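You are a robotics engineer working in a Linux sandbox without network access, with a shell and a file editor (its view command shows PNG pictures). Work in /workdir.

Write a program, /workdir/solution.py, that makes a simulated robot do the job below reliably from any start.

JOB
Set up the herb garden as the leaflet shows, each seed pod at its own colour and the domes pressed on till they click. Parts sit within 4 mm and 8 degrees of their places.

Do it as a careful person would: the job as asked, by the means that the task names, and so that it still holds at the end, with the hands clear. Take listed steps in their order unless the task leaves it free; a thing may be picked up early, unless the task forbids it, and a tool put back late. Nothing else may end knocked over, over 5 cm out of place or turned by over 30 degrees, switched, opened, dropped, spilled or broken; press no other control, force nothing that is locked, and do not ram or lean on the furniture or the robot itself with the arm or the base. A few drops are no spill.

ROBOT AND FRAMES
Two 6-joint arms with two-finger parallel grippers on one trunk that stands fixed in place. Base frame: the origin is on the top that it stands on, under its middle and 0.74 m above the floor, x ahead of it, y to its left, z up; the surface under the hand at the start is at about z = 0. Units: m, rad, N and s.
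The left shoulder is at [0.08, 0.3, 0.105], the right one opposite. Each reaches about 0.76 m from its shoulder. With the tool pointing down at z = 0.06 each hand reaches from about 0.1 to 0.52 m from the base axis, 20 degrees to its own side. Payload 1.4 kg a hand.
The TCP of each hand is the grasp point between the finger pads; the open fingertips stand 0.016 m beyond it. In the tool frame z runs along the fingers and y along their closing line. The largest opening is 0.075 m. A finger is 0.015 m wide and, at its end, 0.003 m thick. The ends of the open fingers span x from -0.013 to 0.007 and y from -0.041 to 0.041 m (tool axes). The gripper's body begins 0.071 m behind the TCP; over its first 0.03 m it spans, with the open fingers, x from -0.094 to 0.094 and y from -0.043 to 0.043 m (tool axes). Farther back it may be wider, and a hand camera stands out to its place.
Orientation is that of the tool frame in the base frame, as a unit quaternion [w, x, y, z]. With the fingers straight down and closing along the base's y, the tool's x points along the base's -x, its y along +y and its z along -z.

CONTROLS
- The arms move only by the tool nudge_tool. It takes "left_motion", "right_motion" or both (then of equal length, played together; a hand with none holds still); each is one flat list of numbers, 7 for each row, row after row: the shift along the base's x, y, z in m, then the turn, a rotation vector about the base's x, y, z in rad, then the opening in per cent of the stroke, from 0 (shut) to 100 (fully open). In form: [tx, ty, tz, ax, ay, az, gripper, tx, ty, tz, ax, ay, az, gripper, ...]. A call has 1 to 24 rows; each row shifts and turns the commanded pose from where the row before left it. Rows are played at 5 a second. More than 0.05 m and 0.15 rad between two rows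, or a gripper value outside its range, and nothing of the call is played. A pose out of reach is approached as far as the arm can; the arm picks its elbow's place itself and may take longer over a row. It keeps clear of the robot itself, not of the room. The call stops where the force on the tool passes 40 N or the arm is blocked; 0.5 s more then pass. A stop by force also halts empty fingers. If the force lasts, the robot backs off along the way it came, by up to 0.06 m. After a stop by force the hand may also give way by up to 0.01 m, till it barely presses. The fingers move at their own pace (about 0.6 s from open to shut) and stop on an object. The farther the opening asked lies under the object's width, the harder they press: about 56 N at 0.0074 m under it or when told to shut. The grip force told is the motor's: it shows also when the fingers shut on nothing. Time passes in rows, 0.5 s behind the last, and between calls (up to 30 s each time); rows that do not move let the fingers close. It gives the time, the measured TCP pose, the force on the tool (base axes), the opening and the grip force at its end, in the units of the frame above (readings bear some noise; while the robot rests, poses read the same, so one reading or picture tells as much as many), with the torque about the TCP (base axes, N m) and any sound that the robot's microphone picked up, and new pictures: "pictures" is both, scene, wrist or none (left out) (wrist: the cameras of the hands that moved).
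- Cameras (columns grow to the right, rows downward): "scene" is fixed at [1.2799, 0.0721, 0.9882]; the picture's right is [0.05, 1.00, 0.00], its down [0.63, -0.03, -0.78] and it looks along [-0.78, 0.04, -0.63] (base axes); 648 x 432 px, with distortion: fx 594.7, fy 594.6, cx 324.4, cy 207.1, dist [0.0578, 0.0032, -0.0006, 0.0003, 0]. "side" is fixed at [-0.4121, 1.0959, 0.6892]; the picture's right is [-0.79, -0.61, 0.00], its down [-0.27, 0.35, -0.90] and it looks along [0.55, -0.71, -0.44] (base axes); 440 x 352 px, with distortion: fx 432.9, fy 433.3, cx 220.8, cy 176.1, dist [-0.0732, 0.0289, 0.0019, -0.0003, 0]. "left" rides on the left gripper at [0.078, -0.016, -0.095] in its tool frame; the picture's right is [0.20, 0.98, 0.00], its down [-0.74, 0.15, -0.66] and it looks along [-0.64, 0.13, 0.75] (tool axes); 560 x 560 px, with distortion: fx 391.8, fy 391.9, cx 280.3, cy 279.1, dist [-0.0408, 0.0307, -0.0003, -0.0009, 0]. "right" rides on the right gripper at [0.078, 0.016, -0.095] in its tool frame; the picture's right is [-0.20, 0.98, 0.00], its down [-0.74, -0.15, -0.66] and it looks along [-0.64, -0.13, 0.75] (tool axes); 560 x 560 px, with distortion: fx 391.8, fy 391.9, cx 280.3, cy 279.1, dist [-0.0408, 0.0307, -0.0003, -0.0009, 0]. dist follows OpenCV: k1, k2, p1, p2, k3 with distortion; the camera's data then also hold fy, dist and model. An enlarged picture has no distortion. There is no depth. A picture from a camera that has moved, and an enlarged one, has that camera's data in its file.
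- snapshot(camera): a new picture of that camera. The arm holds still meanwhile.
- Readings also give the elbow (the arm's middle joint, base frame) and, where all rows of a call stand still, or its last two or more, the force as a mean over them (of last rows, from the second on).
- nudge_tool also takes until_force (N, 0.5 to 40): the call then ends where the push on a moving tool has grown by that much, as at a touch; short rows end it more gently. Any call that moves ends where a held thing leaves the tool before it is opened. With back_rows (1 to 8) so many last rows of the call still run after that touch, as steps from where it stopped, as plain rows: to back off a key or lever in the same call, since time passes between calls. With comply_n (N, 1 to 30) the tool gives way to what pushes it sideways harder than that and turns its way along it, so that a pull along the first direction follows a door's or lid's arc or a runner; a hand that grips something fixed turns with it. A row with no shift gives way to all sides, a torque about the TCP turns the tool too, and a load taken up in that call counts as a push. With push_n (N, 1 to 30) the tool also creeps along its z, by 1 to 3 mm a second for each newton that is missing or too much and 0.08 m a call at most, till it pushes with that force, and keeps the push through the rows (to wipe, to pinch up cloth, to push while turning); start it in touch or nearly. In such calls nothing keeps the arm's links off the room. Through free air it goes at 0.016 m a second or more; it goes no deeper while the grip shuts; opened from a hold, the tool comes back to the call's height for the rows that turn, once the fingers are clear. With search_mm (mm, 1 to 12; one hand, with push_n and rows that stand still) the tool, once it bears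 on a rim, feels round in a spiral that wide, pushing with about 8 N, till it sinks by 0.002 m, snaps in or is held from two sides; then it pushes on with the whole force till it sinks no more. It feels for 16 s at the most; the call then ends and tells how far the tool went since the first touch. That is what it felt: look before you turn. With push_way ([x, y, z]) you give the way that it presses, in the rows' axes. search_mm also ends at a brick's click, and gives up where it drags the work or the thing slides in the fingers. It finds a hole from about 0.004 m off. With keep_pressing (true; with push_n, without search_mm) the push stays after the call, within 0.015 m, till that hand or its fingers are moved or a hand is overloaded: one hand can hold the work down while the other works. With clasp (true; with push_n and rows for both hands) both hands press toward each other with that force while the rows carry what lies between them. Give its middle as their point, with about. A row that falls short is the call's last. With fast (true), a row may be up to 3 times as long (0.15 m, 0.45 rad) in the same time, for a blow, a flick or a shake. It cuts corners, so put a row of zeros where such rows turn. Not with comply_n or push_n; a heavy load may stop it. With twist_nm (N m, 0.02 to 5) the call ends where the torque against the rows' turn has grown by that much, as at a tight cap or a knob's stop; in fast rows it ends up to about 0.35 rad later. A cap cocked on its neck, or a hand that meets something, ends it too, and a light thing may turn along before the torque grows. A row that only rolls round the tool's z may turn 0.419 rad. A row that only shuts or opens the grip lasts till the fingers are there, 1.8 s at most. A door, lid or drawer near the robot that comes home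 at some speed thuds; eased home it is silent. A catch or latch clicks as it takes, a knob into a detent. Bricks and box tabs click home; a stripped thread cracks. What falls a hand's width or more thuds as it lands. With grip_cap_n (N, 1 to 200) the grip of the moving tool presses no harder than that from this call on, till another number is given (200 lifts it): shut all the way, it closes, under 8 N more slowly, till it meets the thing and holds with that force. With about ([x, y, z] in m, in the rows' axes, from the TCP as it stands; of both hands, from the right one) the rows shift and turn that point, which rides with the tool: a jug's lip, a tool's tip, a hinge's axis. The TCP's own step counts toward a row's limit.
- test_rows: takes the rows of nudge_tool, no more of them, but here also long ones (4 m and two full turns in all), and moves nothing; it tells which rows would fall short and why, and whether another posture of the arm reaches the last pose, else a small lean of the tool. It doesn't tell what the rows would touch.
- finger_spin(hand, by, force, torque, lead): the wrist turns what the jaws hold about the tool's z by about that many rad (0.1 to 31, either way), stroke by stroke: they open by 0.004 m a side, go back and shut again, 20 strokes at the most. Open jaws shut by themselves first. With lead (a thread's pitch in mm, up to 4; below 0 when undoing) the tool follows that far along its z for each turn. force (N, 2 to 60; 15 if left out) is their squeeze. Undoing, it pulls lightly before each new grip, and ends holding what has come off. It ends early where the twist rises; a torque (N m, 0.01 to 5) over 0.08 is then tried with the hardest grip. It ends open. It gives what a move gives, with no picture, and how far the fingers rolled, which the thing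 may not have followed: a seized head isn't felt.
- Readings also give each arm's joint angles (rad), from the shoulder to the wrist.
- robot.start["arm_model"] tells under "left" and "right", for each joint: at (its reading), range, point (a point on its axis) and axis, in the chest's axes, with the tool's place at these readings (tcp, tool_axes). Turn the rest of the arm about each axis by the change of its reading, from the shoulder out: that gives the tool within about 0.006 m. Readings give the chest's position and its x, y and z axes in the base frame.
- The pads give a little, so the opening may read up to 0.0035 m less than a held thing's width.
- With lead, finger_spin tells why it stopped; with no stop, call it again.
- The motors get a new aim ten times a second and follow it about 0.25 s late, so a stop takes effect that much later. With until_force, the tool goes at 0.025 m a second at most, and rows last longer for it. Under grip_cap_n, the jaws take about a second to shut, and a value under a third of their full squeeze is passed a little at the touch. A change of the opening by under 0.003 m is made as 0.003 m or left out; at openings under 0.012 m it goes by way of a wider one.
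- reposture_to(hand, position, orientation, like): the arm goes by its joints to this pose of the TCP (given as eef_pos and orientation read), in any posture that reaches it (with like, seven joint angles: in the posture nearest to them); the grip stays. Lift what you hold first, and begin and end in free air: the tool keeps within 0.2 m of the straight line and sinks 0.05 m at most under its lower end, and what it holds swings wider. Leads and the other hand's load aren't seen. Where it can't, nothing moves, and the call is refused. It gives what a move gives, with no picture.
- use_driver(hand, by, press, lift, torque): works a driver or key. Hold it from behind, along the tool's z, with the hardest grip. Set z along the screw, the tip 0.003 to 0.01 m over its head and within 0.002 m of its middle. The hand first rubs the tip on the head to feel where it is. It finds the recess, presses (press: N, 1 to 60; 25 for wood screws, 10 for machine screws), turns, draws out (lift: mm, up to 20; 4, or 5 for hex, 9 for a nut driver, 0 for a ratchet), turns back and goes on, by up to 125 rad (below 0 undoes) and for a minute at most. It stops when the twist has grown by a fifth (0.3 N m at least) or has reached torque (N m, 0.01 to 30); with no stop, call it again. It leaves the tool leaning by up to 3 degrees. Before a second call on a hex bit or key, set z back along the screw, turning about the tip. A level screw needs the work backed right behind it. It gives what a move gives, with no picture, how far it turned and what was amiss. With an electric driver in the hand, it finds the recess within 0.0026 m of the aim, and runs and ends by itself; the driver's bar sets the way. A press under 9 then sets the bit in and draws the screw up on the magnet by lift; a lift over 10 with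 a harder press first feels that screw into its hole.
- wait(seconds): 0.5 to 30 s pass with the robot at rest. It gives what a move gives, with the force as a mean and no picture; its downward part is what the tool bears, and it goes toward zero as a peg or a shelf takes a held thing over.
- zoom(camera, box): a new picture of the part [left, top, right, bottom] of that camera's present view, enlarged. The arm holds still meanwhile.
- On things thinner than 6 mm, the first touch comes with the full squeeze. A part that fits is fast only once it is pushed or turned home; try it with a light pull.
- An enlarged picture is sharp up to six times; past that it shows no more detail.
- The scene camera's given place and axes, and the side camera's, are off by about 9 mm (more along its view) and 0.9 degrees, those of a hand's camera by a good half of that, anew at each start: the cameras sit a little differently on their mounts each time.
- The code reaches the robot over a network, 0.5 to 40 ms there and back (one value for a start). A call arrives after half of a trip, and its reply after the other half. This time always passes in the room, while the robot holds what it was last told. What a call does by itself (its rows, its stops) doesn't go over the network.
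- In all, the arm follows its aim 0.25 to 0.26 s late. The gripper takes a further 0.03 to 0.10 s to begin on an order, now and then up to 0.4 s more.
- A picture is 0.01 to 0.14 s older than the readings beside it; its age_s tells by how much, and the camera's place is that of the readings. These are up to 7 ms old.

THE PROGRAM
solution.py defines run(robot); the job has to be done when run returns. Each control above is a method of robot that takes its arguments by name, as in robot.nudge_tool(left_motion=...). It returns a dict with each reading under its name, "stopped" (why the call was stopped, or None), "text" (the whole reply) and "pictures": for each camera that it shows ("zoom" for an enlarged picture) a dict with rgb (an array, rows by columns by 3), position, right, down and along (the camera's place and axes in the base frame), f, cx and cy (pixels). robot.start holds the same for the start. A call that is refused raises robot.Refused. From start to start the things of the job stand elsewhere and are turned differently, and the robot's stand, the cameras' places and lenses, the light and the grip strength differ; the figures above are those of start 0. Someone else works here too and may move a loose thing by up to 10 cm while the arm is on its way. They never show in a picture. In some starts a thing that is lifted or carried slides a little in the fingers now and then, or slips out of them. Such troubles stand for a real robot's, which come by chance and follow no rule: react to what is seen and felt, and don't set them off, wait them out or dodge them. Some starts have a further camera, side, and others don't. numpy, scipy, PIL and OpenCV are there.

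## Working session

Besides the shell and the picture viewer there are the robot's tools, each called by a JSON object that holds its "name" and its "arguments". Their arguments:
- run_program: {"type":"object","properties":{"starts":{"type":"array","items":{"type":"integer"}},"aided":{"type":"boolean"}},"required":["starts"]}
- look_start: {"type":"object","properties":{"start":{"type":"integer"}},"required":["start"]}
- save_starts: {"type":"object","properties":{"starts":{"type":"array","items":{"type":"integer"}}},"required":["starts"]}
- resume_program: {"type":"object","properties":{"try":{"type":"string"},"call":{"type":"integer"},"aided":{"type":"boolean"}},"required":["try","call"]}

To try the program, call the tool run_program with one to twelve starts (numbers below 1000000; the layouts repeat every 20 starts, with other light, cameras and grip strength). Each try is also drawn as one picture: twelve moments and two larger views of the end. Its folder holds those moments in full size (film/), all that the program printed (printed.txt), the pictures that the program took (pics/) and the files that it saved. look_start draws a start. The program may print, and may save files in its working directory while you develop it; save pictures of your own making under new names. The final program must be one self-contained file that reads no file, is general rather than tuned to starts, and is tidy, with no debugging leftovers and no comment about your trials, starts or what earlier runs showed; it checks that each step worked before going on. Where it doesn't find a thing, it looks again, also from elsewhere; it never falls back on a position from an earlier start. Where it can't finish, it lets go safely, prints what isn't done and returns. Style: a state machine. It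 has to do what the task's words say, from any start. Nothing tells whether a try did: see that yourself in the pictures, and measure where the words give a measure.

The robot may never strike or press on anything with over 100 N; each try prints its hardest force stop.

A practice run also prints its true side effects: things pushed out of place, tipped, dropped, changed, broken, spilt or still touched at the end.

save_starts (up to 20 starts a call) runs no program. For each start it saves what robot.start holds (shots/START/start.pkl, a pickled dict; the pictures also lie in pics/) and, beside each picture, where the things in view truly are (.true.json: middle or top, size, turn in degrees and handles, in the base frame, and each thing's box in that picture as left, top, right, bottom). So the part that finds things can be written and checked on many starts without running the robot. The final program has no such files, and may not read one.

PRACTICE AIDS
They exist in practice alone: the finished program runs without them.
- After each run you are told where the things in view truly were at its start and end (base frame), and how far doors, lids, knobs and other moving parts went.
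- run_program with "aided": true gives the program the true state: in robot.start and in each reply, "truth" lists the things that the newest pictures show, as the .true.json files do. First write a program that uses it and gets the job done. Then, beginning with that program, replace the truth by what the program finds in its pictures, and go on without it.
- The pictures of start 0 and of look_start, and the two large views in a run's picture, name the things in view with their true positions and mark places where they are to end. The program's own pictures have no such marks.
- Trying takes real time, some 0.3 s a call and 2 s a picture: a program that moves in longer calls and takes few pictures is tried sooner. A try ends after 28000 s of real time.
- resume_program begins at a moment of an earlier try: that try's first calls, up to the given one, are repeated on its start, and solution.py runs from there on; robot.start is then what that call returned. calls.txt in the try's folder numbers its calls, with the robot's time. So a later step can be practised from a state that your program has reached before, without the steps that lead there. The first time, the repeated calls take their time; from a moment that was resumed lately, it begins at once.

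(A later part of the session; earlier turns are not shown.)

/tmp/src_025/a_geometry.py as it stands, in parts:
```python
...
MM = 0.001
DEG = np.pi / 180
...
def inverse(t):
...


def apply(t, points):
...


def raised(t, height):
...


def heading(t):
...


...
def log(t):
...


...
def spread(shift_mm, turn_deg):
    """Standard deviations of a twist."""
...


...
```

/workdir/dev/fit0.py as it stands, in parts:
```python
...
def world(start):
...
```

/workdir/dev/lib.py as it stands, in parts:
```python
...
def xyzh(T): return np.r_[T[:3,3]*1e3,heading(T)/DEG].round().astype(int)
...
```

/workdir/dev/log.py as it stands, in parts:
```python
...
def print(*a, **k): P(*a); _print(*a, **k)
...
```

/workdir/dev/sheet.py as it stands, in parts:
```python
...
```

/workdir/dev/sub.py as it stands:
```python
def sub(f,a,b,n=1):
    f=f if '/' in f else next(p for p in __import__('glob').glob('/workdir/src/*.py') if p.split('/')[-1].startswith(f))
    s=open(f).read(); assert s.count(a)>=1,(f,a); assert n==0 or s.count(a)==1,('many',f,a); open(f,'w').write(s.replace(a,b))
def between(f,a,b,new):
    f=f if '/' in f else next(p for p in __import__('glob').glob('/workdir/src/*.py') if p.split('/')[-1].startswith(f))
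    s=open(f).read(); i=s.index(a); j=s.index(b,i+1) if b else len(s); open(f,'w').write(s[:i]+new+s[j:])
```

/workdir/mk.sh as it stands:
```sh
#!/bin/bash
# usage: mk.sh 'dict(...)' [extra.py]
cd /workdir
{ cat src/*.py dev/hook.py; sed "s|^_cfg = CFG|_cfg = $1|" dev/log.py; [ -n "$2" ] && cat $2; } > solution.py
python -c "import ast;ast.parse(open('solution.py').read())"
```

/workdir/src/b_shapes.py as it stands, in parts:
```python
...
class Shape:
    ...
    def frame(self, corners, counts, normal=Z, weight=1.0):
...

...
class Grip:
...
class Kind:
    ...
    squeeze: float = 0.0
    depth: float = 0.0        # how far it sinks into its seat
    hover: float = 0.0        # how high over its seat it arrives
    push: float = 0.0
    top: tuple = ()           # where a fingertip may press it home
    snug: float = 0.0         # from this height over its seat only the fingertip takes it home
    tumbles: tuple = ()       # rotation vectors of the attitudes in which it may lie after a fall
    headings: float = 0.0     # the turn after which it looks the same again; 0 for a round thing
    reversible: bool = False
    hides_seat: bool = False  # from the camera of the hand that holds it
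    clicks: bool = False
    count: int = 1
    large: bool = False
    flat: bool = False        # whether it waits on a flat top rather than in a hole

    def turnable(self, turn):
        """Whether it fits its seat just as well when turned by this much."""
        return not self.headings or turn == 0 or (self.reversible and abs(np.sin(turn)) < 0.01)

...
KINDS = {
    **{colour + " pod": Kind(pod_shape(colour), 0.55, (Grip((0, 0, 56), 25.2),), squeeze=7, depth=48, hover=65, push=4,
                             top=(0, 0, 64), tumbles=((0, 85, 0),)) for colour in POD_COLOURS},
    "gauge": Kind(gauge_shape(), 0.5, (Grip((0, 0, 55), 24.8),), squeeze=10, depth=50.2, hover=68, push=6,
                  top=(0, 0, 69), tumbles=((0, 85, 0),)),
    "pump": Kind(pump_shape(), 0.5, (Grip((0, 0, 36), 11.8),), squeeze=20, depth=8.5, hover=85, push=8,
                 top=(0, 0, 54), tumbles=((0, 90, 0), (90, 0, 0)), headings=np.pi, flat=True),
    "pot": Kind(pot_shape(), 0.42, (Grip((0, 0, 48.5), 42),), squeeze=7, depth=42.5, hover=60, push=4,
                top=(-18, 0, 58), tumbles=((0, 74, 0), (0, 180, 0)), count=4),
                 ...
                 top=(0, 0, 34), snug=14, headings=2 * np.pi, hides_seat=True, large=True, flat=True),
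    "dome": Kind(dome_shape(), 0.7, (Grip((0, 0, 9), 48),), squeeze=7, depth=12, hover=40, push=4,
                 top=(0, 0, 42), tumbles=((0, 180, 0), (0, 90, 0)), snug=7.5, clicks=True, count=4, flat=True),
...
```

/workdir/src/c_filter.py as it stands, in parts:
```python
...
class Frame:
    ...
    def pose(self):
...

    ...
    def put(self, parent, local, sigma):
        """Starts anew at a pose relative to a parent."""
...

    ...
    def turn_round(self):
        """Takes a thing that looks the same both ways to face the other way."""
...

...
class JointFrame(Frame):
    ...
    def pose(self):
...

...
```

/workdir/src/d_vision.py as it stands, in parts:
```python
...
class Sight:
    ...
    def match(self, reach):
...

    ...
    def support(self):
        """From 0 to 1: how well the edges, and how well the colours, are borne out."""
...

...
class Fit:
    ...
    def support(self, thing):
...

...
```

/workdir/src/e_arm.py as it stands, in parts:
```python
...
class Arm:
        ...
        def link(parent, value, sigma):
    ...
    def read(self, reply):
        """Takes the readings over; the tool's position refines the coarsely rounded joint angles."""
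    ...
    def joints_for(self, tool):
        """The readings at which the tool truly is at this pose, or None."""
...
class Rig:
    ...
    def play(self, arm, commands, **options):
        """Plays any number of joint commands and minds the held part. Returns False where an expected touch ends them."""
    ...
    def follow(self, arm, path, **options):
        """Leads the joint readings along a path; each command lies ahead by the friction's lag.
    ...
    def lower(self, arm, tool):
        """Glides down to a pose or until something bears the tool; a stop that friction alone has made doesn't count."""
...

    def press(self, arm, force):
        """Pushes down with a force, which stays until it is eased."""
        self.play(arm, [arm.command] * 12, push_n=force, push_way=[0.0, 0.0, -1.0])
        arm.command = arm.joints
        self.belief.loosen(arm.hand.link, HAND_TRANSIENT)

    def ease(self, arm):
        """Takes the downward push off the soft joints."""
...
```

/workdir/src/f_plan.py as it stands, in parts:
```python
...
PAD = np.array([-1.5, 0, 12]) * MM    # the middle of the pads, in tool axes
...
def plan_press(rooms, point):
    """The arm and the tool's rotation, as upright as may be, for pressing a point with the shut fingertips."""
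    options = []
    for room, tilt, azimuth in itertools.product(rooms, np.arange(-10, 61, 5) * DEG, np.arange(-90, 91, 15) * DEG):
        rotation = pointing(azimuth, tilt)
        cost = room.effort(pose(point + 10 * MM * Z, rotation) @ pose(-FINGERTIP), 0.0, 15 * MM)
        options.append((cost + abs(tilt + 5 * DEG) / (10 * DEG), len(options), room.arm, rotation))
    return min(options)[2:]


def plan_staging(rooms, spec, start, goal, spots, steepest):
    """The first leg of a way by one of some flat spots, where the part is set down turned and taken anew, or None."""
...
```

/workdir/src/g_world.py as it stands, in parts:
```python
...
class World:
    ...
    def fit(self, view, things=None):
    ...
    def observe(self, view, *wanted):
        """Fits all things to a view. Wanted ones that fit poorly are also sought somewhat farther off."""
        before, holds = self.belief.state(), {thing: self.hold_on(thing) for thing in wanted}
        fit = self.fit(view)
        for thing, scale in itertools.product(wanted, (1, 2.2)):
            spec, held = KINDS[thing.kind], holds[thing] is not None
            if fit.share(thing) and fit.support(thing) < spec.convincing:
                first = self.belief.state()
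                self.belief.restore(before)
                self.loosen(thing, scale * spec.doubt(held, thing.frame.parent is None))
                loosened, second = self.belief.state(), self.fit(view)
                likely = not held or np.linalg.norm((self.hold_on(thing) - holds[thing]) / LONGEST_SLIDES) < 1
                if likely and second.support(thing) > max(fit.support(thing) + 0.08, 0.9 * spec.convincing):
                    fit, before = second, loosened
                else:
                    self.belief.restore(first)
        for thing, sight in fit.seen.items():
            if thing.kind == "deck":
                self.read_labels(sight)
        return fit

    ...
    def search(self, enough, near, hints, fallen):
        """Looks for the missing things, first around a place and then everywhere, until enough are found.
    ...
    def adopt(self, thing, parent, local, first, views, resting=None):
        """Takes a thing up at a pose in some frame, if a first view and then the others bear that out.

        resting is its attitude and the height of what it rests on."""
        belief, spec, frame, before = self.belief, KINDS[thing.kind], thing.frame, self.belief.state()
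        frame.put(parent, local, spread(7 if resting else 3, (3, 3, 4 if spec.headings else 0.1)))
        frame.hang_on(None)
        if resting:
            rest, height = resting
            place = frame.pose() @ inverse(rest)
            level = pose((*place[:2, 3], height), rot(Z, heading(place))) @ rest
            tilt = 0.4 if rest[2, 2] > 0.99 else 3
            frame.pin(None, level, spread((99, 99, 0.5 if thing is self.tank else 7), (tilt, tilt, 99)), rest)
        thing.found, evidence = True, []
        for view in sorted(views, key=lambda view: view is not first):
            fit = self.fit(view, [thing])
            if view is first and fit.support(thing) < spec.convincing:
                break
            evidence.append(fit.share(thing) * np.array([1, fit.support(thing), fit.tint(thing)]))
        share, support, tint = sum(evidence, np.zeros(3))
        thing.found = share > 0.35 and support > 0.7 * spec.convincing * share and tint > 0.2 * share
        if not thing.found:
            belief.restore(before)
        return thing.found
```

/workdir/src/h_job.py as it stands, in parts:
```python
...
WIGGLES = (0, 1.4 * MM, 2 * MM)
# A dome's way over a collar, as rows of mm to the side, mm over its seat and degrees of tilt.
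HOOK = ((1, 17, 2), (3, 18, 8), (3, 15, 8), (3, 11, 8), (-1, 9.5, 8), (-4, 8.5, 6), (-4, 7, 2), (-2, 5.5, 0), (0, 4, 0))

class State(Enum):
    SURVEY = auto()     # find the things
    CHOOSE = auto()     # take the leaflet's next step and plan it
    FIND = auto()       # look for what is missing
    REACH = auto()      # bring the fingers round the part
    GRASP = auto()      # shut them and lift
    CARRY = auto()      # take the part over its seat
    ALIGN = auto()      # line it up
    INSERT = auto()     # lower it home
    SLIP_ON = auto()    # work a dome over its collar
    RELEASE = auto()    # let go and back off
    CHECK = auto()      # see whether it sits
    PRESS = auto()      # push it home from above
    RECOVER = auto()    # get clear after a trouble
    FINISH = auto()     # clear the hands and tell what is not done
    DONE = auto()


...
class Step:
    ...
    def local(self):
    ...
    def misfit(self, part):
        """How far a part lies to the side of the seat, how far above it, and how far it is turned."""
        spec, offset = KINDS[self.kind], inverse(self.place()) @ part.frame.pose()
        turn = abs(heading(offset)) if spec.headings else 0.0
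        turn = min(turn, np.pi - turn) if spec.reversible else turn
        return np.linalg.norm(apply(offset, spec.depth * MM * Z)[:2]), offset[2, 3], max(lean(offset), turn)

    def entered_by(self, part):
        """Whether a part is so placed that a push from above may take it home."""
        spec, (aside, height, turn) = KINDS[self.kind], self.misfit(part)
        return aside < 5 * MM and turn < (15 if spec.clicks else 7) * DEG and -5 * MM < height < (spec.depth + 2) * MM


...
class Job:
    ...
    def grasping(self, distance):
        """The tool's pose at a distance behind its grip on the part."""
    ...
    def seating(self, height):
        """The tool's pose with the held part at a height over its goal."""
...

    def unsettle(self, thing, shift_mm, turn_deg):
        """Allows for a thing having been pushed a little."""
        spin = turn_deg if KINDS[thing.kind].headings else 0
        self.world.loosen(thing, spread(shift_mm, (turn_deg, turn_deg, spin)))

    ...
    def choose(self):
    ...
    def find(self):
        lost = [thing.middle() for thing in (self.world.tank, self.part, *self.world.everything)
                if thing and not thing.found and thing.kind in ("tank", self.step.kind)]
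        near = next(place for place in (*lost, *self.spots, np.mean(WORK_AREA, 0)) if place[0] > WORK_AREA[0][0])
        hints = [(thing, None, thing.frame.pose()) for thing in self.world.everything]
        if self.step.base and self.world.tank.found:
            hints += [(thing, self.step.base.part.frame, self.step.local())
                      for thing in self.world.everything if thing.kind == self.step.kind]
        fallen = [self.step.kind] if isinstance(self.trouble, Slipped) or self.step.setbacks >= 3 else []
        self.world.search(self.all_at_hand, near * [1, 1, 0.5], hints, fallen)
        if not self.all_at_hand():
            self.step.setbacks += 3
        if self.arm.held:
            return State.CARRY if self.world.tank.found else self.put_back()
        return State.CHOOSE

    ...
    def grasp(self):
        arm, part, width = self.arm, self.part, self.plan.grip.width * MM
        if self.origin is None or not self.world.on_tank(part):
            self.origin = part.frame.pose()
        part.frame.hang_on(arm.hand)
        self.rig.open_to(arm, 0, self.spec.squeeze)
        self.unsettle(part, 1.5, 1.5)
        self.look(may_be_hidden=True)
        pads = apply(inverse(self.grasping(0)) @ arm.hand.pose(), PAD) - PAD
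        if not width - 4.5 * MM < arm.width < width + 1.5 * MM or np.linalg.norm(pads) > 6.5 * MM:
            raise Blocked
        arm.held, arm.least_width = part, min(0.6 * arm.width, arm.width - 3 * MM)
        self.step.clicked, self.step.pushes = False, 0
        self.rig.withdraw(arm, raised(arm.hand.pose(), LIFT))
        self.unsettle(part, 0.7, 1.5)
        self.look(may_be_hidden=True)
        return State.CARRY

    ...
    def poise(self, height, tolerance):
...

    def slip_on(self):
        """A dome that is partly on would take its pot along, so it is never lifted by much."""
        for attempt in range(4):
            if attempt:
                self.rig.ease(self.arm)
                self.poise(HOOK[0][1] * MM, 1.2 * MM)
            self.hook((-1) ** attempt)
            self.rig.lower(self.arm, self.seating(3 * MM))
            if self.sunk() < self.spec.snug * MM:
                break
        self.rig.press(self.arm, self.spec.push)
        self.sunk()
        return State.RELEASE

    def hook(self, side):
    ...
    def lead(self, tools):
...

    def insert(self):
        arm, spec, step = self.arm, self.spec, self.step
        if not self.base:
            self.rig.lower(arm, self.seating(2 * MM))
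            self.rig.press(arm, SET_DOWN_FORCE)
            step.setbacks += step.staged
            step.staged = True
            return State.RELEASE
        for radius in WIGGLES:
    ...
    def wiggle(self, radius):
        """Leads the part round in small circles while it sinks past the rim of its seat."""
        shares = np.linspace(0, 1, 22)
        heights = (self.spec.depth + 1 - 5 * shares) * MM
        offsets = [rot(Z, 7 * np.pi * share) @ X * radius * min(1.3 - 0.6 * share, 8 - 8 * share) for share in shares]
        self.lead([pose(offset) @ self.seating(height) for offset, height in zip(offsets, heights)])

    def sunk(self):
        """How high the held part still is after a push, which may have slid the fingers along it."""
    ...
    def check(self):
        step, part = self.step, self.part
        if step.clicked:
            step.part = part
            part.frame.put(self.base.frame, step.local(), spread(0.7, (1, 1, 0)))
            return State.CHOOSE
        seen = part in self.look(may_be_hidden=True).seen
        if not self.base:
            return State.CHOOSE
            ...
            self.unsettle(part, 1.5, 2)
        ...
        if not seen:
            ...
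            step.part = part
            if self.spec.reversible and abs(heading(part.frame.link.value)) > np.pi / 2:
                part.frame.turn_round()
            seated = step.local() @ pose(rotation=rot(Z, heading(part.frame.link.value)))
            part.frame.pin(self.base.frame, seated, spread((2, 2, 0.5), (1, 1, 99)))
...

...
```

```bash
cd /workdir; for s in 101 104 108 114 116; do grep -A0 -B2 -E '^plan.*\(0, 0, (58|77)\)' runs/031_start$s/log.txt | grep -E 'plan|CHOOSE'; done
cat > dev/t4.py <<'E'
exec(open('/workdir/dev/lib.py').read())
import re
for s in (101,104,108,114,116):
    L=open(f'/workdir/runs/031_start{s}/log.txt').read().split('\n')
    k=next(i for i,l in enumerate(L) if re.match(r'plan.*\(0, 0, (58|77)\)',l)); n=int(re.search(r'n=(\d+)',[l for l in L[:k] if l.startswith('CHOOSE')][-1]).group(1))
    for rev in (True,False):
        KINDS['post'].reversible=rev
        job=pickle.load(open(f'/workdir/runs/031_start{s}/j{n:04d}_CHOOSE.pkl','rb'))[0]; t=time.time(); st=job.choose(); p=job.plan
        a,b=job.part.frame.pose()@p.tool,p.goal@p.tool
        msg=f"{s} rev={rev} {p.arm.name} {'' if job.base else 'STAGE'} cost {p.cost:.1f} tilt {np.arccos(-a[2,2])/DEG:.0f} az {np.arctan2(-a[1,0],-a[0,0])/DEG:.0f}>{np.arctan2(-b[1,0],-b[0,0])/DEG:.0f} {p.grip} goal {xyzh(p.goal)}"
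        if not job.base:
            job.part.frame.link.value=p.goal; job.choose(); p=job.plan; a,b=job.part.frame.pose()@p.tool,p.goal@p.tool
            msg+=f"\n      then {p.arm.name} {'' if job.base else 'STAGE'} cost {p.cost:.1f} tilt {np.arccos(-a[2,2])/DEG:.0f} az {np.arctan2(-a[1,0],-a[0,0])/DEG:.0f}>{np.arctan2(-b[1,0],-b[0,0])/DEG:.0f} {p.grip} goal {xyzh(p.goal)}"
        print(msg,round(time.time()-t))
E
python dev/t4.py
```

```text
CHOOSE n=632 t=1032
plan right STAGE cost 2.7 tilt 25 az 0>60 (0, 0, 77) from [ 459. -230. 5.]
CHOOSE n=658 t=1072
plan left cost 3.4 tilt 25 az -119>1 (0, 0, 77) from [233. -38. 17.]
CHOOSE n=658 t=1073
plan right STAGE cost 2.7 tilt 25 az 2>62 (0, 0, 77) from [ 494. -197. 4.]
CHOOSE n=684 t=1113
plan left cost 3.7 tilt 29 az -120>1 (0, 0, 77) from [254. -40. 17.]
CHOOSE n=645 t=1071
plan right STAGE cost 3.2 tilt 25 az -1>119 (0, 0, 77) from [ 457. -239. 5.]
CHOOSE n=671 t=1114
plan left cost 2.9 tilt 24 az -62>-10 (0, 0, 77) from [233. -45. 18.]
CHOOSE n=762 t=1224
plan right STAGE cost 3.2 tilt 25 az -1>119 (0, 0, 77) from [ 459. -229. 4.]
CHOOSE n=787 t=1265
plan left cost 2.9 tilt 25 az -61>-2 (0, 0, 77) from [232. -40. 17.]
CHOOSE n=695 t=1096
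plan right STAGE cost 2.7 tilt 25 az -0>60 (0, 0, 77) from [ 466. -231. 4.]
CHOOSE n=722 t=1136
plan left cost 3.4 tilt 25 az -120>-3 (0, 0, 77) from [239. -39. 17.]
101 rev=True right STAGE cost 2.7 tilt 25 az 0>60 Grip(point=(0, 0, 77), width=24, azimuths=(0, 180)) goal [232 -41  16  60]
      then left  cost 3.4 tilt 25 az -120>1 Grip(point=(0, 0, 77), width=24, azimuths=(0, 180)) goal [ 379  175   65 -179] 2
101 rev=False right STAGE cost 3.3 tilt 25 az 0>0 Grip(point=(0, 0, 77), width=24, azimuths=(0, 180)) goal [232 -41  16   0]
      then left  cost 3.5 tilt 25 az 0>1 Grip(point=(0, 0, 77), width=24, azimuths=(0, 180)) goal [379 175  65   1] 2
104 rev=True right STAGE cost 2.7 tilt 25 az 2>62 Grip(point=(0, 0, 77), width=24, azimuths=(0, 180)) goal [251 -41  16  62]
      then left  cost 3.6 tilt 25 az -118>1 Grip(point=(0, 0, 77), width=24, azimuths=(0, 180)) goal [ 429  188   66 -179] 2
104 rev=False right STAGE cost 3.1 tilt 25 az 2>2 Grip(point=(0, 0, 77), width=24, azimuths=(0, 180)) goal [251 -41  16   2]
      then left  cost 3.7 tilt 30 az 2>1 Grip(point=(0, 0, 77), width=24, azimuths=(0, 180)) goal [429 188  66   1] 2
108 rev=True right STAGE cost 3.2 tilt 25 az -1>119 Grip(point=(0, 0, 77), width=24, azimuths=(0, 180)) goal [233 -46  16 119]
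      then left  cost 3.0 tilt 25 az -61>-10 Grip(point=(0, 0, 77), width=24, azimuths=(0, 180)) goal [403 150  66 170] 2
108 rev=False right STAGE cost 3.2 tilt 25 az -1>-1 Grip(point=(0, 0, 77), width=24, azimuths=(0, 180)) goal [233 -46  16  -1]
      then left  cost 3.6 tilt 25 az -1>-10 Grip(point=(0, 0, 77), width=24, azimuths=(0, 180)) goal [403 150  66 -10] 2
114 rev=True right STAGE cost 3.2 tilt 25 az -1>119 Grip(point=(0, 0, 77), width=24, azimuths=(0, 180)) goal [230 -39  16 119]
      then left  cost 2.9 tilt 25 az -61>-2 Grip(point=(0, 0, 77), width=24, azimuths=(0, 180)) goal [404 147  66 178] 2
114 rev=False right STAGE cost 3.5 tilt 25 az -1>-31 Grip(point=(0, 0, 77), width=24, azimuths=(0, 180)) goal [ 230 -101   16  -31]
      then left  cost 3.1 tilt 25 az -31>-2 Grip(point=(0, 0, 77), width=24, azimuths=(0, 180)) goal [404 147  66  -2] 2
116 rev=True right STAGE cost 2.7 tilt 25 az -0>60 Grip(point=(0, 0, 77), width=24, azimuths=(0, 180)) goal [237 -43  16  60]
      then left  cost 3.3 tilt 25 az -120>-3 Grip(point=(0, 0, 77), width=24, azimuths=(0, 180)) goal [406 165  66 177] 2
116 rev=False right STAGE cost 3.1 tilt 25 az -0>-0 Grip(point=(0, 0, 77), width=24, azimuths=(0, 180)) goal [237 -43  16   0]
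      then left  cost 3.4 tilt 25 az -0>-3 Grip(point=(0, 0, 77), width=24, azimuths=(0, 180)) goal [406 165  66  -3] 2
```

```bash
cd /workdir; cp -r src src_031; python - <<'E'
exec(open('/workdir/dev/sub.py').read())
between('h',"# A dome's way over a collar","\n\nclass State","LONGEST_SLIDE = 7 * MM     # of the fingers on a dome, after which it is taken anew\n")
between('h',"    def slip_on(self):","    def insert(self):",'''    def slip_on(self):
        """Lets the hand feel the dome over its collar. It is never lifted by much, since it might take its pot along."""
        arm, spec = self.arm, self.spec
        for attempt in range(3):
            if attempt:
                self.rig.ease(arm)
                self.poise((spec.depth + 5) * MM, 1.2 * MM)
            self.rig.lower(arm, self.seating(spec.depth * MM))
            self.rig.press(arm, spec.push, search_mm=3)
            if self.sunk() < spec.snug * MM or self.slide() > LONGEST_SLIDE:
                break
        return State.RELEASE

''')
sub('h','''        self.lead([pose(offset) @ self.seating(height) for offset, height in zip(offsets, heights)])
''','''        path = [self.arm.joints_for(pose(offset) @ self.seating(height)) for offset, height in zip(offsets, heights)]
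        if min(map(margin, path)) > 0:
            self.rig.follow(self.arm, path)
''')
sub('h','''    def unsettle(self, thing, shift_mm, turn_deg):''','''    def slide(self):
        """How far the pads are from where they were meant to hold the part."""
        return np.linalg.norm(apply(inverse(self.grasping(0)) @ self.arm.hand.pose(), PAD) - PAD)

    def unsettle(self, thing, shift_mm, turn_deg):''')
sub('h','''        pads = apply(inverse(self.grasping(0)) @ arm.hand.pose(), PAD) - PAD
        if not width - 4.5 * MM < arm.width < width + 1.5 * MM or np.linalg.norm(pads) > 6.5 * MM:''','''        if not width - 4.5 * MM < arm.width < width + 1.5 * MM or self.slide() > 6.5 * MM:''')
sub('h','''        turn = min(turn, np.pi - turn) if spec.reversible else turn
''','')
sub('h','''        return aside < 5 * MM and turn < (15 if spec.clicks else 7) * DEG and -5 * MM < height < (spec.depth + 2) * MM''','''        return aside < 5 * MM and turn < 7 * DEG and -5 * MM < height < (spec.snug if spec.clicks else spec.depth + 2) * MM''')
sub('h','''            if self.spec.reversible and abs(heading(part.frame.link.value)) > np.pi / 2:
                part.frame.turn_round()
''','')
sub('h','''            hints += [(thing, self.step.base.part.frame, self.step.local())
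                      for thing in self.world.everything if thing.kind == self.step.kind]''','''            hints += [(thing, self.step.base.part.frame, raised(self.step.local(), height * MM))
                      for thing in self.world.everything if thing.kind == self.step.kind for height in {0, self.spec.snug}]''')
sub('b','''    reversible: bool = False
''','')
sub('b','''        return not self.headings or turn == 0 or (self.reversible and abs(np.sin(turn)) < 0.01)''','''        return not self.headings or turn == 0''')
sub('b','''tumbles=((0, 90, 0), (90, 0, 0)),
                 headings=np.pi, reversible=True),''','''tumbles=((0, 90, 0), (90, 0, 0)),
                 headings=np.pi),''')
sub('b','''(Grip((0, 0, 9), 48),), squeeze=7''','''(Grip((0, 0, 14), 48),), squeeze=9''')
sub('e','''    def press(self, arm, force):
        """Pushes down with a force, which stays until it is eased."""
        self.play(arm, [arm.command] * 12, push_n=force, push_way=[0.0, 0.0, -1.0])''','''    def press(self, arm, force, **options):
        """Pushes down with a force, which stays until it is eased."""
        self.play(arm, [arm.command] * 12, push_n=force, push_way=[0.0, 0.0, -1.0], **options)''')
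sub('g','max(fit.support(thing) + 0.08, 0.9 * spec.convincing)','max(fit.support(thing) + 0.08, min(0.9 * spec.convincing, 0.52))')
sub('g','''        frame.put(parent, local, spread(7 if resting else 3, (3, 3, 4 if spec.headings else 0.1)))''','''        tilt = 3 if resting or spec.large else 6
        frame.put(parent, local, spread(7 if resting else 3, (tilt, tilt, 4 if spec.headings else 0.1)))''')
sub('f','''    return min(options)[2:]


def plan_staging''','''    if min(options)[0] == np.inf:
        raise Blocked
    return min(options)[2:]


def plan_staging''')
E
grep -n 'reversible\|HOOK\|lead(' src/*; grep -n "stopped" src/e_arm.py
```

```text
20:    """The arm was stopped, or cannot get where it should go."""
157:        if self.reply["stopped"]:
159:        return not self.reply["stopped"]
234:            if not self.reply["stopped"] or arm.force[2] > 7:
```

```bash
cd /workdir; sed -i 's/(Grip((0, 0, 14), 48),), squeeze=9/(Grip((0, 0, 14), 48),), squeeze=8/' src/b_shapes.py; ./mk.sh "dict(draw=1,save=('CHOOSE',))"; python -m pyflakes solution.py 2>/dev/null | head; cat dev/sum.py; cat dev/domes.py
```

```text
import sys,glob,re,collections
for f in sorted(glob.glob(f'/workdir/runs/{sys.argv[1]}*/log.txt'),key=lambda f:int(re.search(r'start(\d+)',f)[1])):
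    out=[];cur=None;seq=''
    def flush():
        if cur and seq not in('RGCAIrk','RGCAIrkPk'): out.append(f'{cur}@{n0}:{seq}')
    for l in open(f):
        m=re.match(r'([A-Z_]+) n=(\d+) t=\d+ ?([^!\n]*)(!! (\w+) (.*))?',l)
        if not m or m[1] in('CHOOSE','SURVEY','FINISH'): continue
        k=m[3].strip()
        if k!=cur or (m[1]=='REACH' and re.search(r'Irk(Pk)*$',seq) and k in('pot','dome')): flush(); cur,seq,n0=k,'',m[2]
        seq+=dict(REACH='R',GRASP='G',CARRY='C',ALIGN='A',INSERT='I',SLIP_ON='I',RELEASE='r',CHECK='k',PRESS='P',FIND='f').get(m[1]) or f"[{m[5]}{re.sub(r'[^a-z]','',m[6])}]"
    flush(); T=open(f).read()
    print(f.split('/')[-2],' '.join(out),'|',(re.findall(r'(Not done.*|set up)',T) or ['??'])[0])
import sys,glob,re
for f in sorted(glob.glob(f'/workdir/runs/{sys.argv[1]}*/log.txt')):
    st=k='';o=''
    for l in open(f):
        m=re.match(r'([A-Z_]+) n=(\d+) t=\d+ ?([^!\n]*)',l)
        if m:
            st,k=m[1].replace('SLIP_ON','INSERT'),m[3].strip()
            if k==sys.argv[2] and st in('REACH','INSERT','CHECK','PRESS','RECOVER'): o+={'REACH':f'\n   @{m[2]}','INSERT':' I','CHECK':' k','PRESS':' P','RECOVER':' !!'}[st]
        elif k==sys.argv[2] and st in('INSERT','CHECK','PRESS'):
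            m=re.search(r'seat \[(.*)\]',l)
            if m and st!='PRESS':
                v=list(map(float,m[1].split())); o+=' %.0f/%.1f/%.0f°'%(v[2],(v[0]**2+v[1]**2)**.5,(v[3]**2+v[4]**2)**.5)+('?' if '!'+k.split()[0] in l else '')
            m=re.search(r'push_n=(\d+)',l)
            if m: o+=f' {m[1]}N'+('*' if 'snap' in l else '')
    print(f.split('/')[-2],o)
```

{"name": "run_program", "arguments": {"starts": [122,125,126,131,133,132]}}

```text
start 122: the program ran to its end; ended at 1249 s after 723 calls; force stops 0; side effects: none; picture: runs/034_start122/film.png
truly, at the start (base frame, m): herb garden tank middle [0.312, 0.165, 0.053], turned -92.0 degrees; water pump middle [0.463, -0.06, 0.043], turned -90.0 degrees; growing deck middle [0.338, 0.409, 0.03], turned 8.0 degrees; water gauge middle [0.463, -0.15, 0.039], turned -90.0 degrees; net pot middle [0.385, -0.042, 0.033], turned -90.0 degrees; basil seed pod middle [0.309, -0.166, 0.036], turned -90.0 degrees; net pot middle [0.385, -0.104, 0.033], turned -90.0 degrees; thyme seed pod middle [0.309, -0.042, 0.036], turned -90.0 degrees; net pot middle [0.385, -0.166, 0.033], turned -90.0 degrees; dill seed pod middle [0.309, -0.228, 0.036], turned -90.0 degrees; net pot middle [0.385, -0.228, 0.033], turned -90.0 degrees; chive seed pod middle [0.309, -0.104, 0.036], turned -90.0 degrees; lamp post middle [0.463, -0.228, 0.077], turned -90.0 degrees; grow lamp middle [0.32, 0.543, 0.033], turned -172.0 degrees; pod dome middle [0.235, -0.042, 0.037], turned -90.0 degrees; pod dome middle [0.235, -0.104, 0.037], turned -90.0 degrees
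truly, at the end (base frame, m): herb garden tank middle [0.312, 0.165, 0.053], turned -92.0 degrees; water pump middle [0.327, 0.228, 0.036], turned -91.0 degrees; growing deck middle [0.298, 0.165, 0.08], turned -92.0 degrees; water gauge middle [0.326, 0.08, 0.057], turned -123.0 degrees; net pot middle [0.286, 0.261, 0.059], turned -88.0 degrees; basil seed pod middle [0.285, 0.262, 0.066], turned -50.0 degrees; net pot middle [0.284, 0.199, 0.059], turned -100.0 degrees; thyme seed pod middle [0.283, 0.2, 0.066], turned -97.0 degrees; net pot middle [0.281, 0.135, 0.059], turned -77.0 degrees; dill seed pod middle [0.281, 0.136, 0.066], turned -47.0 degrees; net pot middle [0.279, 0.069, 0.059], turned -38.0 degrees; chive seed pod middle [0.278, 0.069, 0.066], turned -78.0 degrees; lamp post middle [0.368, 0.163, 0.138], turned -92.0 degrees; grow lamp middle [0.318, 0.164, 0.197], turned -92.0 degrees; pod dome middle [0.286, 0.261, 0.097], turned -61.0 degrees; pod dome middle [0.284, 0.199, 0.097], turned -88.0 degrees
The herb garden is set up.

start 125: the program ran to its end; ended at 1456 s after 896 calls; force stops 0; side effects: none; picture: runs/034_start125/film.png
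truly, at the start (base frame, m): herb garden tank middle [0.32, 0.162, 0.053], turned -82.0 degrees; water pump middle [0.463, -0.06, 0.043], turned -90.0 degrees; growing deck middle [0.335, 0.398, 0.03], turned 3.0 degrees; water gauge middle [0.463, -0.15, 0.039], turned -90.0 degrees; net pot middle [0.385, -0.042, 0.033], turned -90.0 degrees; basil seed pod middle [0.309, -0.166, 0.036], turned -90.0 degrees; net pot middle [0.385, -0.104, 0.033], turned -90.0 degrees; thyme seed pod middle [0.309, -0.042, 0.036], turned -90.0 degrees; net pot middle [0.385, -0.166, 0.033], turned -90.0 degrees; dill seed pod middle [0.309, -0.228, 0.036], turned -90.0 degrees; net pot middle [0.385, -0.228, 0.033], turned -90.0 degrees; chive seed pod middle [0.309, -0.104, 0.036], turned -90.0 degrees; lamp post middle [0.463, -0.228, 0.077], turned -90.0 degrees; grow lamp middle [0.327, 0.532, 0.033], turned -177.0 degrees; pod dome middle [0.235, -0.042, 0.037], turned -90.0 degrees; pod dome middle [0.235, -0.104, 0.037], turned -90.0 degrees
truly, at the end (base frame, m): herb garden tank middle [0.32, 0.163, 0.053], turned -82.0 degrees; water pump middle [0.325, 0.228, 0.036], turned -82.0 degrees; growing deck middle [0.307, 0.16, 0.08], turned -82.0 degrees; water gauge middle [0.35, 0.08, 0.057], turned -81.0 degrees; net pot middle [0.279, 0.252, 0.059], turned -79.0 degrees; basil seed pod middle [0.278, 0.253, 0.066], turned -42.0 degrees; net pot middle [0.286, 0.19, 0.059], turned -69.0 degrees; thyme seed pod middle [0.285, 0.192, 0.066], turned -69.0 degrees; net pot middle [0.296, 0.125, 0.059], turned -76.0 degrees; dill seed pod middle [0.297, 0.126, 0.066], turned -54.0 degrees; net pot middle [0.305, 0.062, 0.059], turned -56.0 degrees; chive seed pod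 middle [0.304, 0.063, 0.066], turned -73.0 degrees; lamp post middle [0.376, 0.17, 0.138], turned -82.0 degrees; grow lamp middle [0.326, 0.163, 0.197], turned -82.0 degrees; pod dome middle [0.279, 0.252, 0.097], turned -52.0 degrees; pod dome middle [0.286, 0.19, 0.097], turned -81.0 degrees
The herb garden is set up.

start 126: the program ran to its end; ended at 1405 s after 849 calls; force stops 0; side effects: none; picture: runs/034_start126/film.png
truly, at the start (base frame, m): herb garden tank middle [0.335, 0.153, 0.053], turned -83.0 degrees; water pump middle [0.463, -0.06, 0.043], turned -90.0 degrees; growing deck middle [0.335, 0.379, 0.03], turned 1.0 degrees; water gauge middle [0.463, -0.15, 0.039], turned -90.0 degrees; net pot middle [0.385, -0.042, 0.033], turned -90.0 degrees; basil seed pod middle [0.309, -0.166, 0.036], turned -90.0 degrees; net pot middle [0.385, -0.104, 0.033], turned -90.0 degrees; thyme seed pod middle [0.309, -0.042, 0.036], turned -90.0 degrees; net pot middle [0.385, -0.166, 0.033], turned -90.0 degrees; dill seed pod middle [0.309, -0.228, 0.036], turned -90.0 degrees; net pot middle [0.385, -0.228, 0.033], turned -90.0 degrees; chive seed pod middle [0.309, -0.104, 0.036], turned -90.0 degrees; lamp post middle [0.463, -0.228, 0.077], turned -90.0 degrees; grow lamp middle [0.332, 0.513, 0.033], turned -179.0 degrees; pod dome middle [0.235, -0.042, 0.037], turned -90.0 degrees; pod dome middle [0.235, -0.104, 0.037], turned -90.0 degrees
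truly, at the end (base frame, m): herb garden tank middle [0.335, 0.153, 0.053], turned -83.0 degrees; water pump middle [0.341, 0.218, 0.036], turned -83.0 degrees; growing deck middle [0.322, 0.151, 0.08], turned -83.0 degrees; water gauge middle [0.363, 0.071, 0.057], turned -38.0 degrees; net pot middle [0.293, 0.245, 0.059], turned -83.0 degrees; basil seed pod middle [0.293, 0.245, 0.066], turned -42.0 degrees; net pot middle [0.301, 0.182, 0.059], turned -78.0 degrees; thyme seed pod middle [0.301, 0.183, 0.066], turned -78.0 degrees; net pot middle [0.309, 0.118, 0.059], turned -75.0 degrees; dill seed pod middle [0.308, 0.119, 0.066], turned -40.0 degrees; net pot middle [0.318, 0.053, 0.059], turned -52.0 degrees; chive seed pod middle [0.317, 0.053, 0.066], turned -72.0 degrees; lamp post middle [0.392, 0.16, 0.138], turned -83.0 degrees; grow lamp middle [0.341, 0.154, 0.197], turned -83.0 degrees; pod dome middle [0.293, 0.245, 0.097], turned -39.0 degrees; pod dome middle [0.309, 0.118, 0.097], turned -52.0 degrees
The herb garden is set up.

start 131: the program ran to its end; ended at 1492 s after 873 calls; force stops 0; side effects: none; picture: runs/034_start131/film.png
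truly, at the start (base frame, m): herb garden tank middle [0.347, 0.162, 0.053], turned -97.0 degrees; water pump middle [0.463, -0.06, 0.043], turned -90.0 degrees; growing deck middle [0.327, 0.394, 0.03], turned 2.0 degrees; water gauge middle [0.463, -0.15, 0.039], turned -90.0 degrees; net pot middle [0.385, -0.042, 0.033], turned -90.0 degrees; basil seed pod middle [0.309, -0.166, 0.036], turned -90.0 degrees; net pot middle [0.385, -0.104, 0.033], turned -90.0 degrees; thyme seed pod middle [0.309, -0.042, 0.036], turned -90.0 degrees; net pot middle [0.385, -0.166, 0.033], turned -90.0 degrees; dill seed pod middle [0.309, -0.228, 0.036], turned -90.0 degrees; net pot middle [0.385, -0.228, 0.033], turned -90.0 degrees; chive seed pod middle [0.309, -0.104, 0.036], turned -90.0 degrees; lamp post middle [0.463, -0.228, 0.077], turned -90.0 degrees; grow lamp middle [0.323, 0.528, 0.033], turned -178.0 degrees; pod dome middle [0.235, -0.042, 0.037], turned -90.0 degrees; pod dome middle [0.235, -0.104, 0.037], turned -90.0 degrees
truly, at the end (base frame, m): herb garden tank middle [0.347, 0.162, 0.053], turned -97.0 degrees; water pump middle [0.369, 0.224, 0.036], turned -97.0 degrees; growing deck middle [0.334, 0.164, 0.08], turned -97.0 degrees; water gauge middle [0.354, 0.076, 0.057], turned -52.0 degrees; net pot middle [0.33, 0.262, 0.059], turned -24.0 degrees; basil seed pod middle [0.33, 0.261, 0.066], turned -41.0 degrees; net pot middle [0.322, 0.198, 0.059], turned -69.0 degrees; thyme seed pod middle [0.32, 0.197, 0.066], turned -69.0 degrees; net pot middle [0.315, 0.135, 0.059], turned -61.0 degrees; dill seed pod middle [0.315, 0.133, 0.066], turned -56.0 degrees; net pot middle [0.308, 0.07, 0.059], turned -53.0 degrees; chive seed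 pod middle [0.306, 0.069, 0.066], turned -67.0 degrees; lamp post middle [0.404, 0.155, 0.138], turned -97.0 degrees; grow lamp middle [0.353, 0.161, 0.197], turned -97.0 degrees; pod dome middle [0.33, 0.262, 0.097], turned -36.0 degrees; pod dome middle [0.322, 0.198, 0.097], turned -74.0 degrees
The herb garden is set up.

start 133: the program ran to its end; ended at 1164 s after 693 calls; force stops 0; side effects: none; picture: runs/034_start133/film.png
truly, at the start (base frame, m): herb garden tank middle [0.314, 0.177, 0.053], turned -90.0 degrees; water pump middle [0.463, -0.06, 0.043], turned -90.0 degrees; growing deck middle [0.315, 0.395, 0.03], turned -5.0 degrees; water gauge middle [0.463, -0.15, 0.039], turned -90.0 degrees; net pot middle [0.385, -0.042, 0.033], turned -90.0 degrees; basil seed pod middle [0.309, -0.166, 0.036], turned -90.0 degrees; net pot middle [0.385, -0.104, 0.033], turned -90.0 degrees; thyme seed pod middle [0.309, -0.042, 0.036], turned -90.0 degrees; net pot middle [0.385, -0.166, 0.033], turned -90.0 degrees; dill seed pod middle [0.309, -0.228, 0.036], turned -90.0 degrees; net pot middle [0.385, -0.228, 0.033], turned -90.0 degrees; chive seed pod middle [0.309, -0.104, 0.036], turned -90.0 degrees; lamp post middle [0.463, -0.228, 0.077], turned -90.0 degrees; grow lamp middle [0.325, 0.529, 0.033], turned 175.0 degrees; pod dome middle [0.235, -0.042, 0.037], turned -90.0 degrees; pod dome middle [0.235, -0.104, 0.037], turned -90.0 degrees
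truly, at the end (base frame, m): herb garden tank middle [0.314, 0.177, 0.053], turned -90.0 degrees; water pump middle [0.327, 0.241, 0.036], turned -90.0 degrees; growing deck middle [0.3, 0.178, 0.08], turned -90.0 degrees; water gauge middle [0.331, 0.093, 0.057], turned -44.0 degrees; net pot middle [0.284, 0.274, 0.059], turned -12.0 degrees; basil seed pod middle [0.285, 0.274, 0.066], turned -30.0 degrees; net pot middle [0.284, 0.211, 0.059], turned -85.0 degrees; thyme seed pod middle [0.283, 0.212, 0.066], turned -75.0 degrees; net pot middle [0.283, 0.146, 0.059], turned -77.0 degrees; dill seed pod middle [0.283, 0.146, 0.066], turned -66.0 degrees; net pot middle [0.285, 0.081, 0.059], turned -42.0 degrees; chive seed pod middle [0.284, 0.082, 0.066], turned -71.0 degrees; lamp post middle [0.371, 0.178, 0.138], turned -90.0 degrees; grow lamp middle [0.32, 0.177, 0.197], turned -90.0 degrees; pod dome middle [0.284, 0.274, 0.097], turned -50.0 degrees; pod dome middle [0.284, 0.211, 0.097], turned -86.0 degrees
The herb garden is set up.

start 132: the program ran to its end; ended at 1263 s after 753 calls; force stops 0; side effects: none; picture: runs/034_start132/film.png
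truly, at the start (base frame, m): herb garden tank middle [0.325, 0.159, 0.053], turned -95.0 degrees; water pump middle [0.463, -0.06, 0.043], turned -90.0 degrees; growing deck middle [0.337, 0.376, 0.03], turned 1.0 degrees; water gauge middle [0.463, -0.15, 0.039], turned -90.0 degrees; net pot middle [0.385, -0.042, 0.033], turned -90.0 degrees; basil seed pod middle [0.309, -0.166, 0.036], turned -90.0 degrees; net pot middle [0.385, -0.104, 0.033], turned -90.0 degrees; thyme seed pod middle [0.309, -0.042, 0.036], turned -90.0 degrees; net pot middle [0.385, -0.166, 0.033], turned -90.0 degrees; dill seed pod middle [0.309, -0.228, 0.036], turned -90.0 degrees; net pot middle [0.385, -0.228, 0.033], turned -90.0 degrees; chive seed pod middle [0.309, -0.104, 0.036], turned -90.0 degrees; lamp post middle [0.463, -0.228, 0.077], turned -90.0 degrees; grow lamp middle [0.334, 0.511, 0.033], turned -179.0 degrees; pod dome middle [0.235, -0.042, 0.037], turned -90.0 degrees; pod dome middle [0.235, -0.104, 0.037], turned -90.0 degrees
truly, at the end (base frame, m): herb garden tank middle [0.325, 0.159, 0.053], turned -95.0 degrees; water pump middle [0.344, 0.221, 0.036], turned -95.0 degrees; growing deck middle [0.311, 0.16, 0.08], turned -95.0 degrees; water gauge middle [0.335, 0.072, 0.057], turned -51.0 degrees; net pot middle [0.303, 0.257, 0.059], turned -20.0 degrees; basil seed pod middle [0.303, 0.257, 0.066], turned -40.0 degrees; net pot middle [0.299, 0.194, 0.059], turned -100.0 degrees; thyme seed pod middle [0.298, 0.195, 0.066], turned -100.0 degrees; net pot middle [0.293, 0.128, 0.059], turned -81.0 degrees; dill seed pod middle [0.292, 0.129, 0.066], turned -37.0 degrees; net pot middle [0.288, 0.065, 0.059], turned -35.0 degrees; chive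 seed pod middle [0.287, 0.066, 0.066], turned -83.0 degrees; lamp post middle [0.381, 0.154, 0.138], turned -95.0 degrees; grow lamp middle [0.331, 0.159, 0.197], turned -95.0 degrees; pod dome middle [0.303, 0.257, 0.097], turned -50.0 degrees; pod dome middle [0.299, 0.194, 0.097], turned -111.0 degrees
The herb garden is set up.
```

```bash
cd /workdir; python dev/sum.py 034; python dev/domes.py 034 dome; python dev/domes.py 034 post; python dev/domes.py 034 lamp; grep -c snap runs/034*/log.txt
```

```text
034_start122 post@586:RGCAIrkRGCAIrk lamp@640:RGCAIrkRGCAIrkPk | set up
034_start125 pot@202:RG[Blocked]fRGCAIrk yellow pod@330:RGCA[Unseenpot]CAIrk pot@363:fk post@594:RGCAIrkRGCAIrk lamp@648:RGCAIrkRGCAICAI[Unseenlamp]CAIrkRGCAIrkRGCA[Unseenpost]CAIrk post@825:fk | set up
034_start126 post@681:RGCAIrkRGCAIrkRGCAIrk lamp@771:RGCAIrkRGCAIrkPk | set up
034_start131 dome@505:R[Unseendome]fRGCAI[Unseendome]CAIrk dome@571:RGCAI[Unseendome]CA[Unseendome]rkRGCAIrk dome@643:R[Unseendome]fkPkRGCAIrkPk post@712:RGCAIrkRGCAIrk lamp@780:RGCAIrkRGCAIrkPk | set up
034_start132 post@601:RGCAIrkRGCAIrk lamp@665:RGCAIrkRGCAIrkPk | set up
034_start133 post@557:RGCAIrkRGCAIrk lamp@612:RGCAIrkRGCAIrkPk | set up
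034_start122 
   @397 I 4N 9/0.1/2° 10/0.9/1° 16/0.1/0° 4N 6/0.6/4° k 8/2.3/10° 9/2.4/11°
   @438 I 4N* -2/0.1/1° k
   @468 I 4N* -2/2.2/3° k
   @494 I 4N 1/1.7/3° k 2/0.8/1° P 10N 16N* k
   @537 I 4N -1/1.4/2° k -0/1.5/1° P 10N 16N 21N* k
034_start125 
   @427 I 4N 0/0.3/1° k 1/0.6/1° P 10N 16N 21N* k
   @466 I 4N -0/1.1/2° k 1/0.9/1° P 10N 16N 21N* k
   @512 I 4N -0/2.6/2° k 0/1.3/1° P 10N 16N* k
   @557 I 4N 1/2.9/4° k 1/1.7/3° P 10N 16N* k
034_start126 
   @395 I 4N 1/1.3/1° k 2/1.8/1° P 10N* k
   @433 I 4N 7/0.2/11° k 7/2.0/16° 7/1.5/15°
   @461 I 4N 1/8.1/1° k 4/3.8/7° 4/1.6/16°
   @497 I 4N 2/3.0/3° k 1/0.9/1° P 10N 16N* k
   @552 I 4N 0/2.0/4° k 1/3.0/3° P 10N 16N* k
   @597 I 4N 1/7.1/9° k 1/6.1/9° 2/1.7/19°
   @632 I 4N 1/2.6/3° k 1/1.3/2° P 10N 16N 21N* k
034_start131 
   @414 I 4N -0/1.5/2° k 2/1.7/1° P 10N 16N* k
   @455 I 4N 0/0.4/5° k 2/3.7/1° P 10N 16N* k
   @505 !!
   @515 I 4N 8/8.4/10° 6/4.9/0° 12/6.9/1°? !! I 5N k 0/1.4/0°
   @571 I 4N 8/14.7/8° 17/7.5/2°? !! !! k 1/16.2/0°
   @604 I 4N -15/0.5/6° k -12/2.0/5° -12/2.3/5° -12/2.4/5°
   @643 !! k 2/1.9/1° P 10N 16N* k
   @669 I 4N 1/1.3/2° k 2/0.5/1° P 10N 16N* k
034_start132 
   @408 I 4N -0/2.5/5° k 1/0.5/3° P 10N 16N* k
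   @452 I 4N 1/1.3/1° k 1/0.6/1° P 10N 16N* k
   @498 I 4N -1/3.4/5° k 1/1.4/3° P 10N 16N 21N* k
   @549 I 4N -1/3.2/2° k 0/1.6/1° P 10N 16N* k
034_start133 
   @385 I 4N -1/1.4/1° k 1/0.1/0° P 10N 16N* k
   @426 I 4N 0/0.9/1° k 1/2.1/0° P 10N 16N* k
   @468 I 4N 1/2.1/4° k 2/1.1/1° P 10N 16N 21N* k
   @508 I 4N -0/6.8/7° k 1/0.2/0° P 10N 16N* k
034_start122 
   @586 I 5N k -3/1.9/0°
   @609 I 1/1.8/0° 10N 1/6.8/3° k -0/6.5/4°
034_start125 
   @594 I 5N k -0/2.7/1°
   @620 I 2/1.5/0° 10N 0/7.3/3° k -0/7.7/4° k 1/2.7/3°
034_start126 
   @681 I 5N k -1/3.1/1°
   @707 I 8/1.3/1° 10N 1/6.9/3° k -0/7.9/4° -1/7.9/3°
   @740 I 2/0.8/0° 10N 1/7.9/3° k -1/8.2/4° -0/1.6/1°
034_start131 
   @712 I 5N k 0/2.0/1°
   @737 I 3/1.4/0° 10N 1/7.3/3° k -1/4.0/0°
034_start132 
   @601 I 5N k 1/1.2/1°
   @626 I 6/0.1/1° 10N 1/8.6/4° k 0/7.3/4°
034_start133 
   @557 I 5N k 1/0.9/0°
   @580 I 4/1.0/0° 10N 0/5.7/3° k -0/5.7/4°
034_start122 
   @640 I 5N k 1/1.0/0°
   @667 I 3/0.3/0° 3/0.7/0° 6N 1/0.6/2° 1/0.8/2° k 2/2.0/2° 2/1.8/2° P 10N k 1/2.1/2°
034_start125 
   @648 I 5N k 0/0.8/0°
   @673 I 18/2.5/4° 18/1.4/4° 6N 18/1.1/5° 18/1.2/5° 16N 17/1.5/6° 17/1.1/6° I 24/6.0/5° 25/1.8/6° 23/5.6/4° 24/1.0/6° 6N 22/7.9/8° 22/1.4/11° 16N -0/6.9/13°? 0/5.2/14°? !! I 5N k 0/0.3/0°
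   @768 I 5N k 1/2.3/0°
   @791 !! I 5N k 2/3.6/1°
   @831 I 2/0.8/0° 2/0.4/0° 6N 1/1.2/3° 1/0.7/2° k 2/0.4/3° 2/0.5/3° P 10N k 2/0.2/2°
034_start126 
   @771 I 5N k 2/2.9/0°
   @794 I 2/0.4/0° 2/0.4/0° 6N 1/0.5/2° 1/0.8/2° k 1/0.2/2° 1/0.2/2° P 10N k 2/0.3/2°
034_start131 
   @780 I 5N k 0/0.9/0°
   @806 I 2/0.7/0° 2/0.6/0° 6N 1/1.3/2° 1/1.1/2° k 1/0.7/2° 1/0.5/2° P 10N k 1/0.5/2°
034_start132 
   @665 I 5N k 0/1.6/0°
   @693 I 5/0.6/1° 4/0.2/0° 6N 2/0.9/3° 2/0.6/2° k 2/1.0/2° 1/0.3/2° P 10N k 2/0.3/2°
034_start133 
   @612 I 5N k 1/0.7/0°
   @637 I 2/0.4/0° 2/0.5/0° 6N 1/1.0/2° 1/1.0/2° k 2/0.8/2° 1/0.5/2° P 10N k 1/0.4/2°
runs/034_start122/log.txt:4
runs/034_start125/log.txt:4
runs/034_start126/log.txt:4
runs/034_start131/log.txt:4
runs/034_start132/log.txt:4
runs/034_start133/log.txt:4
```

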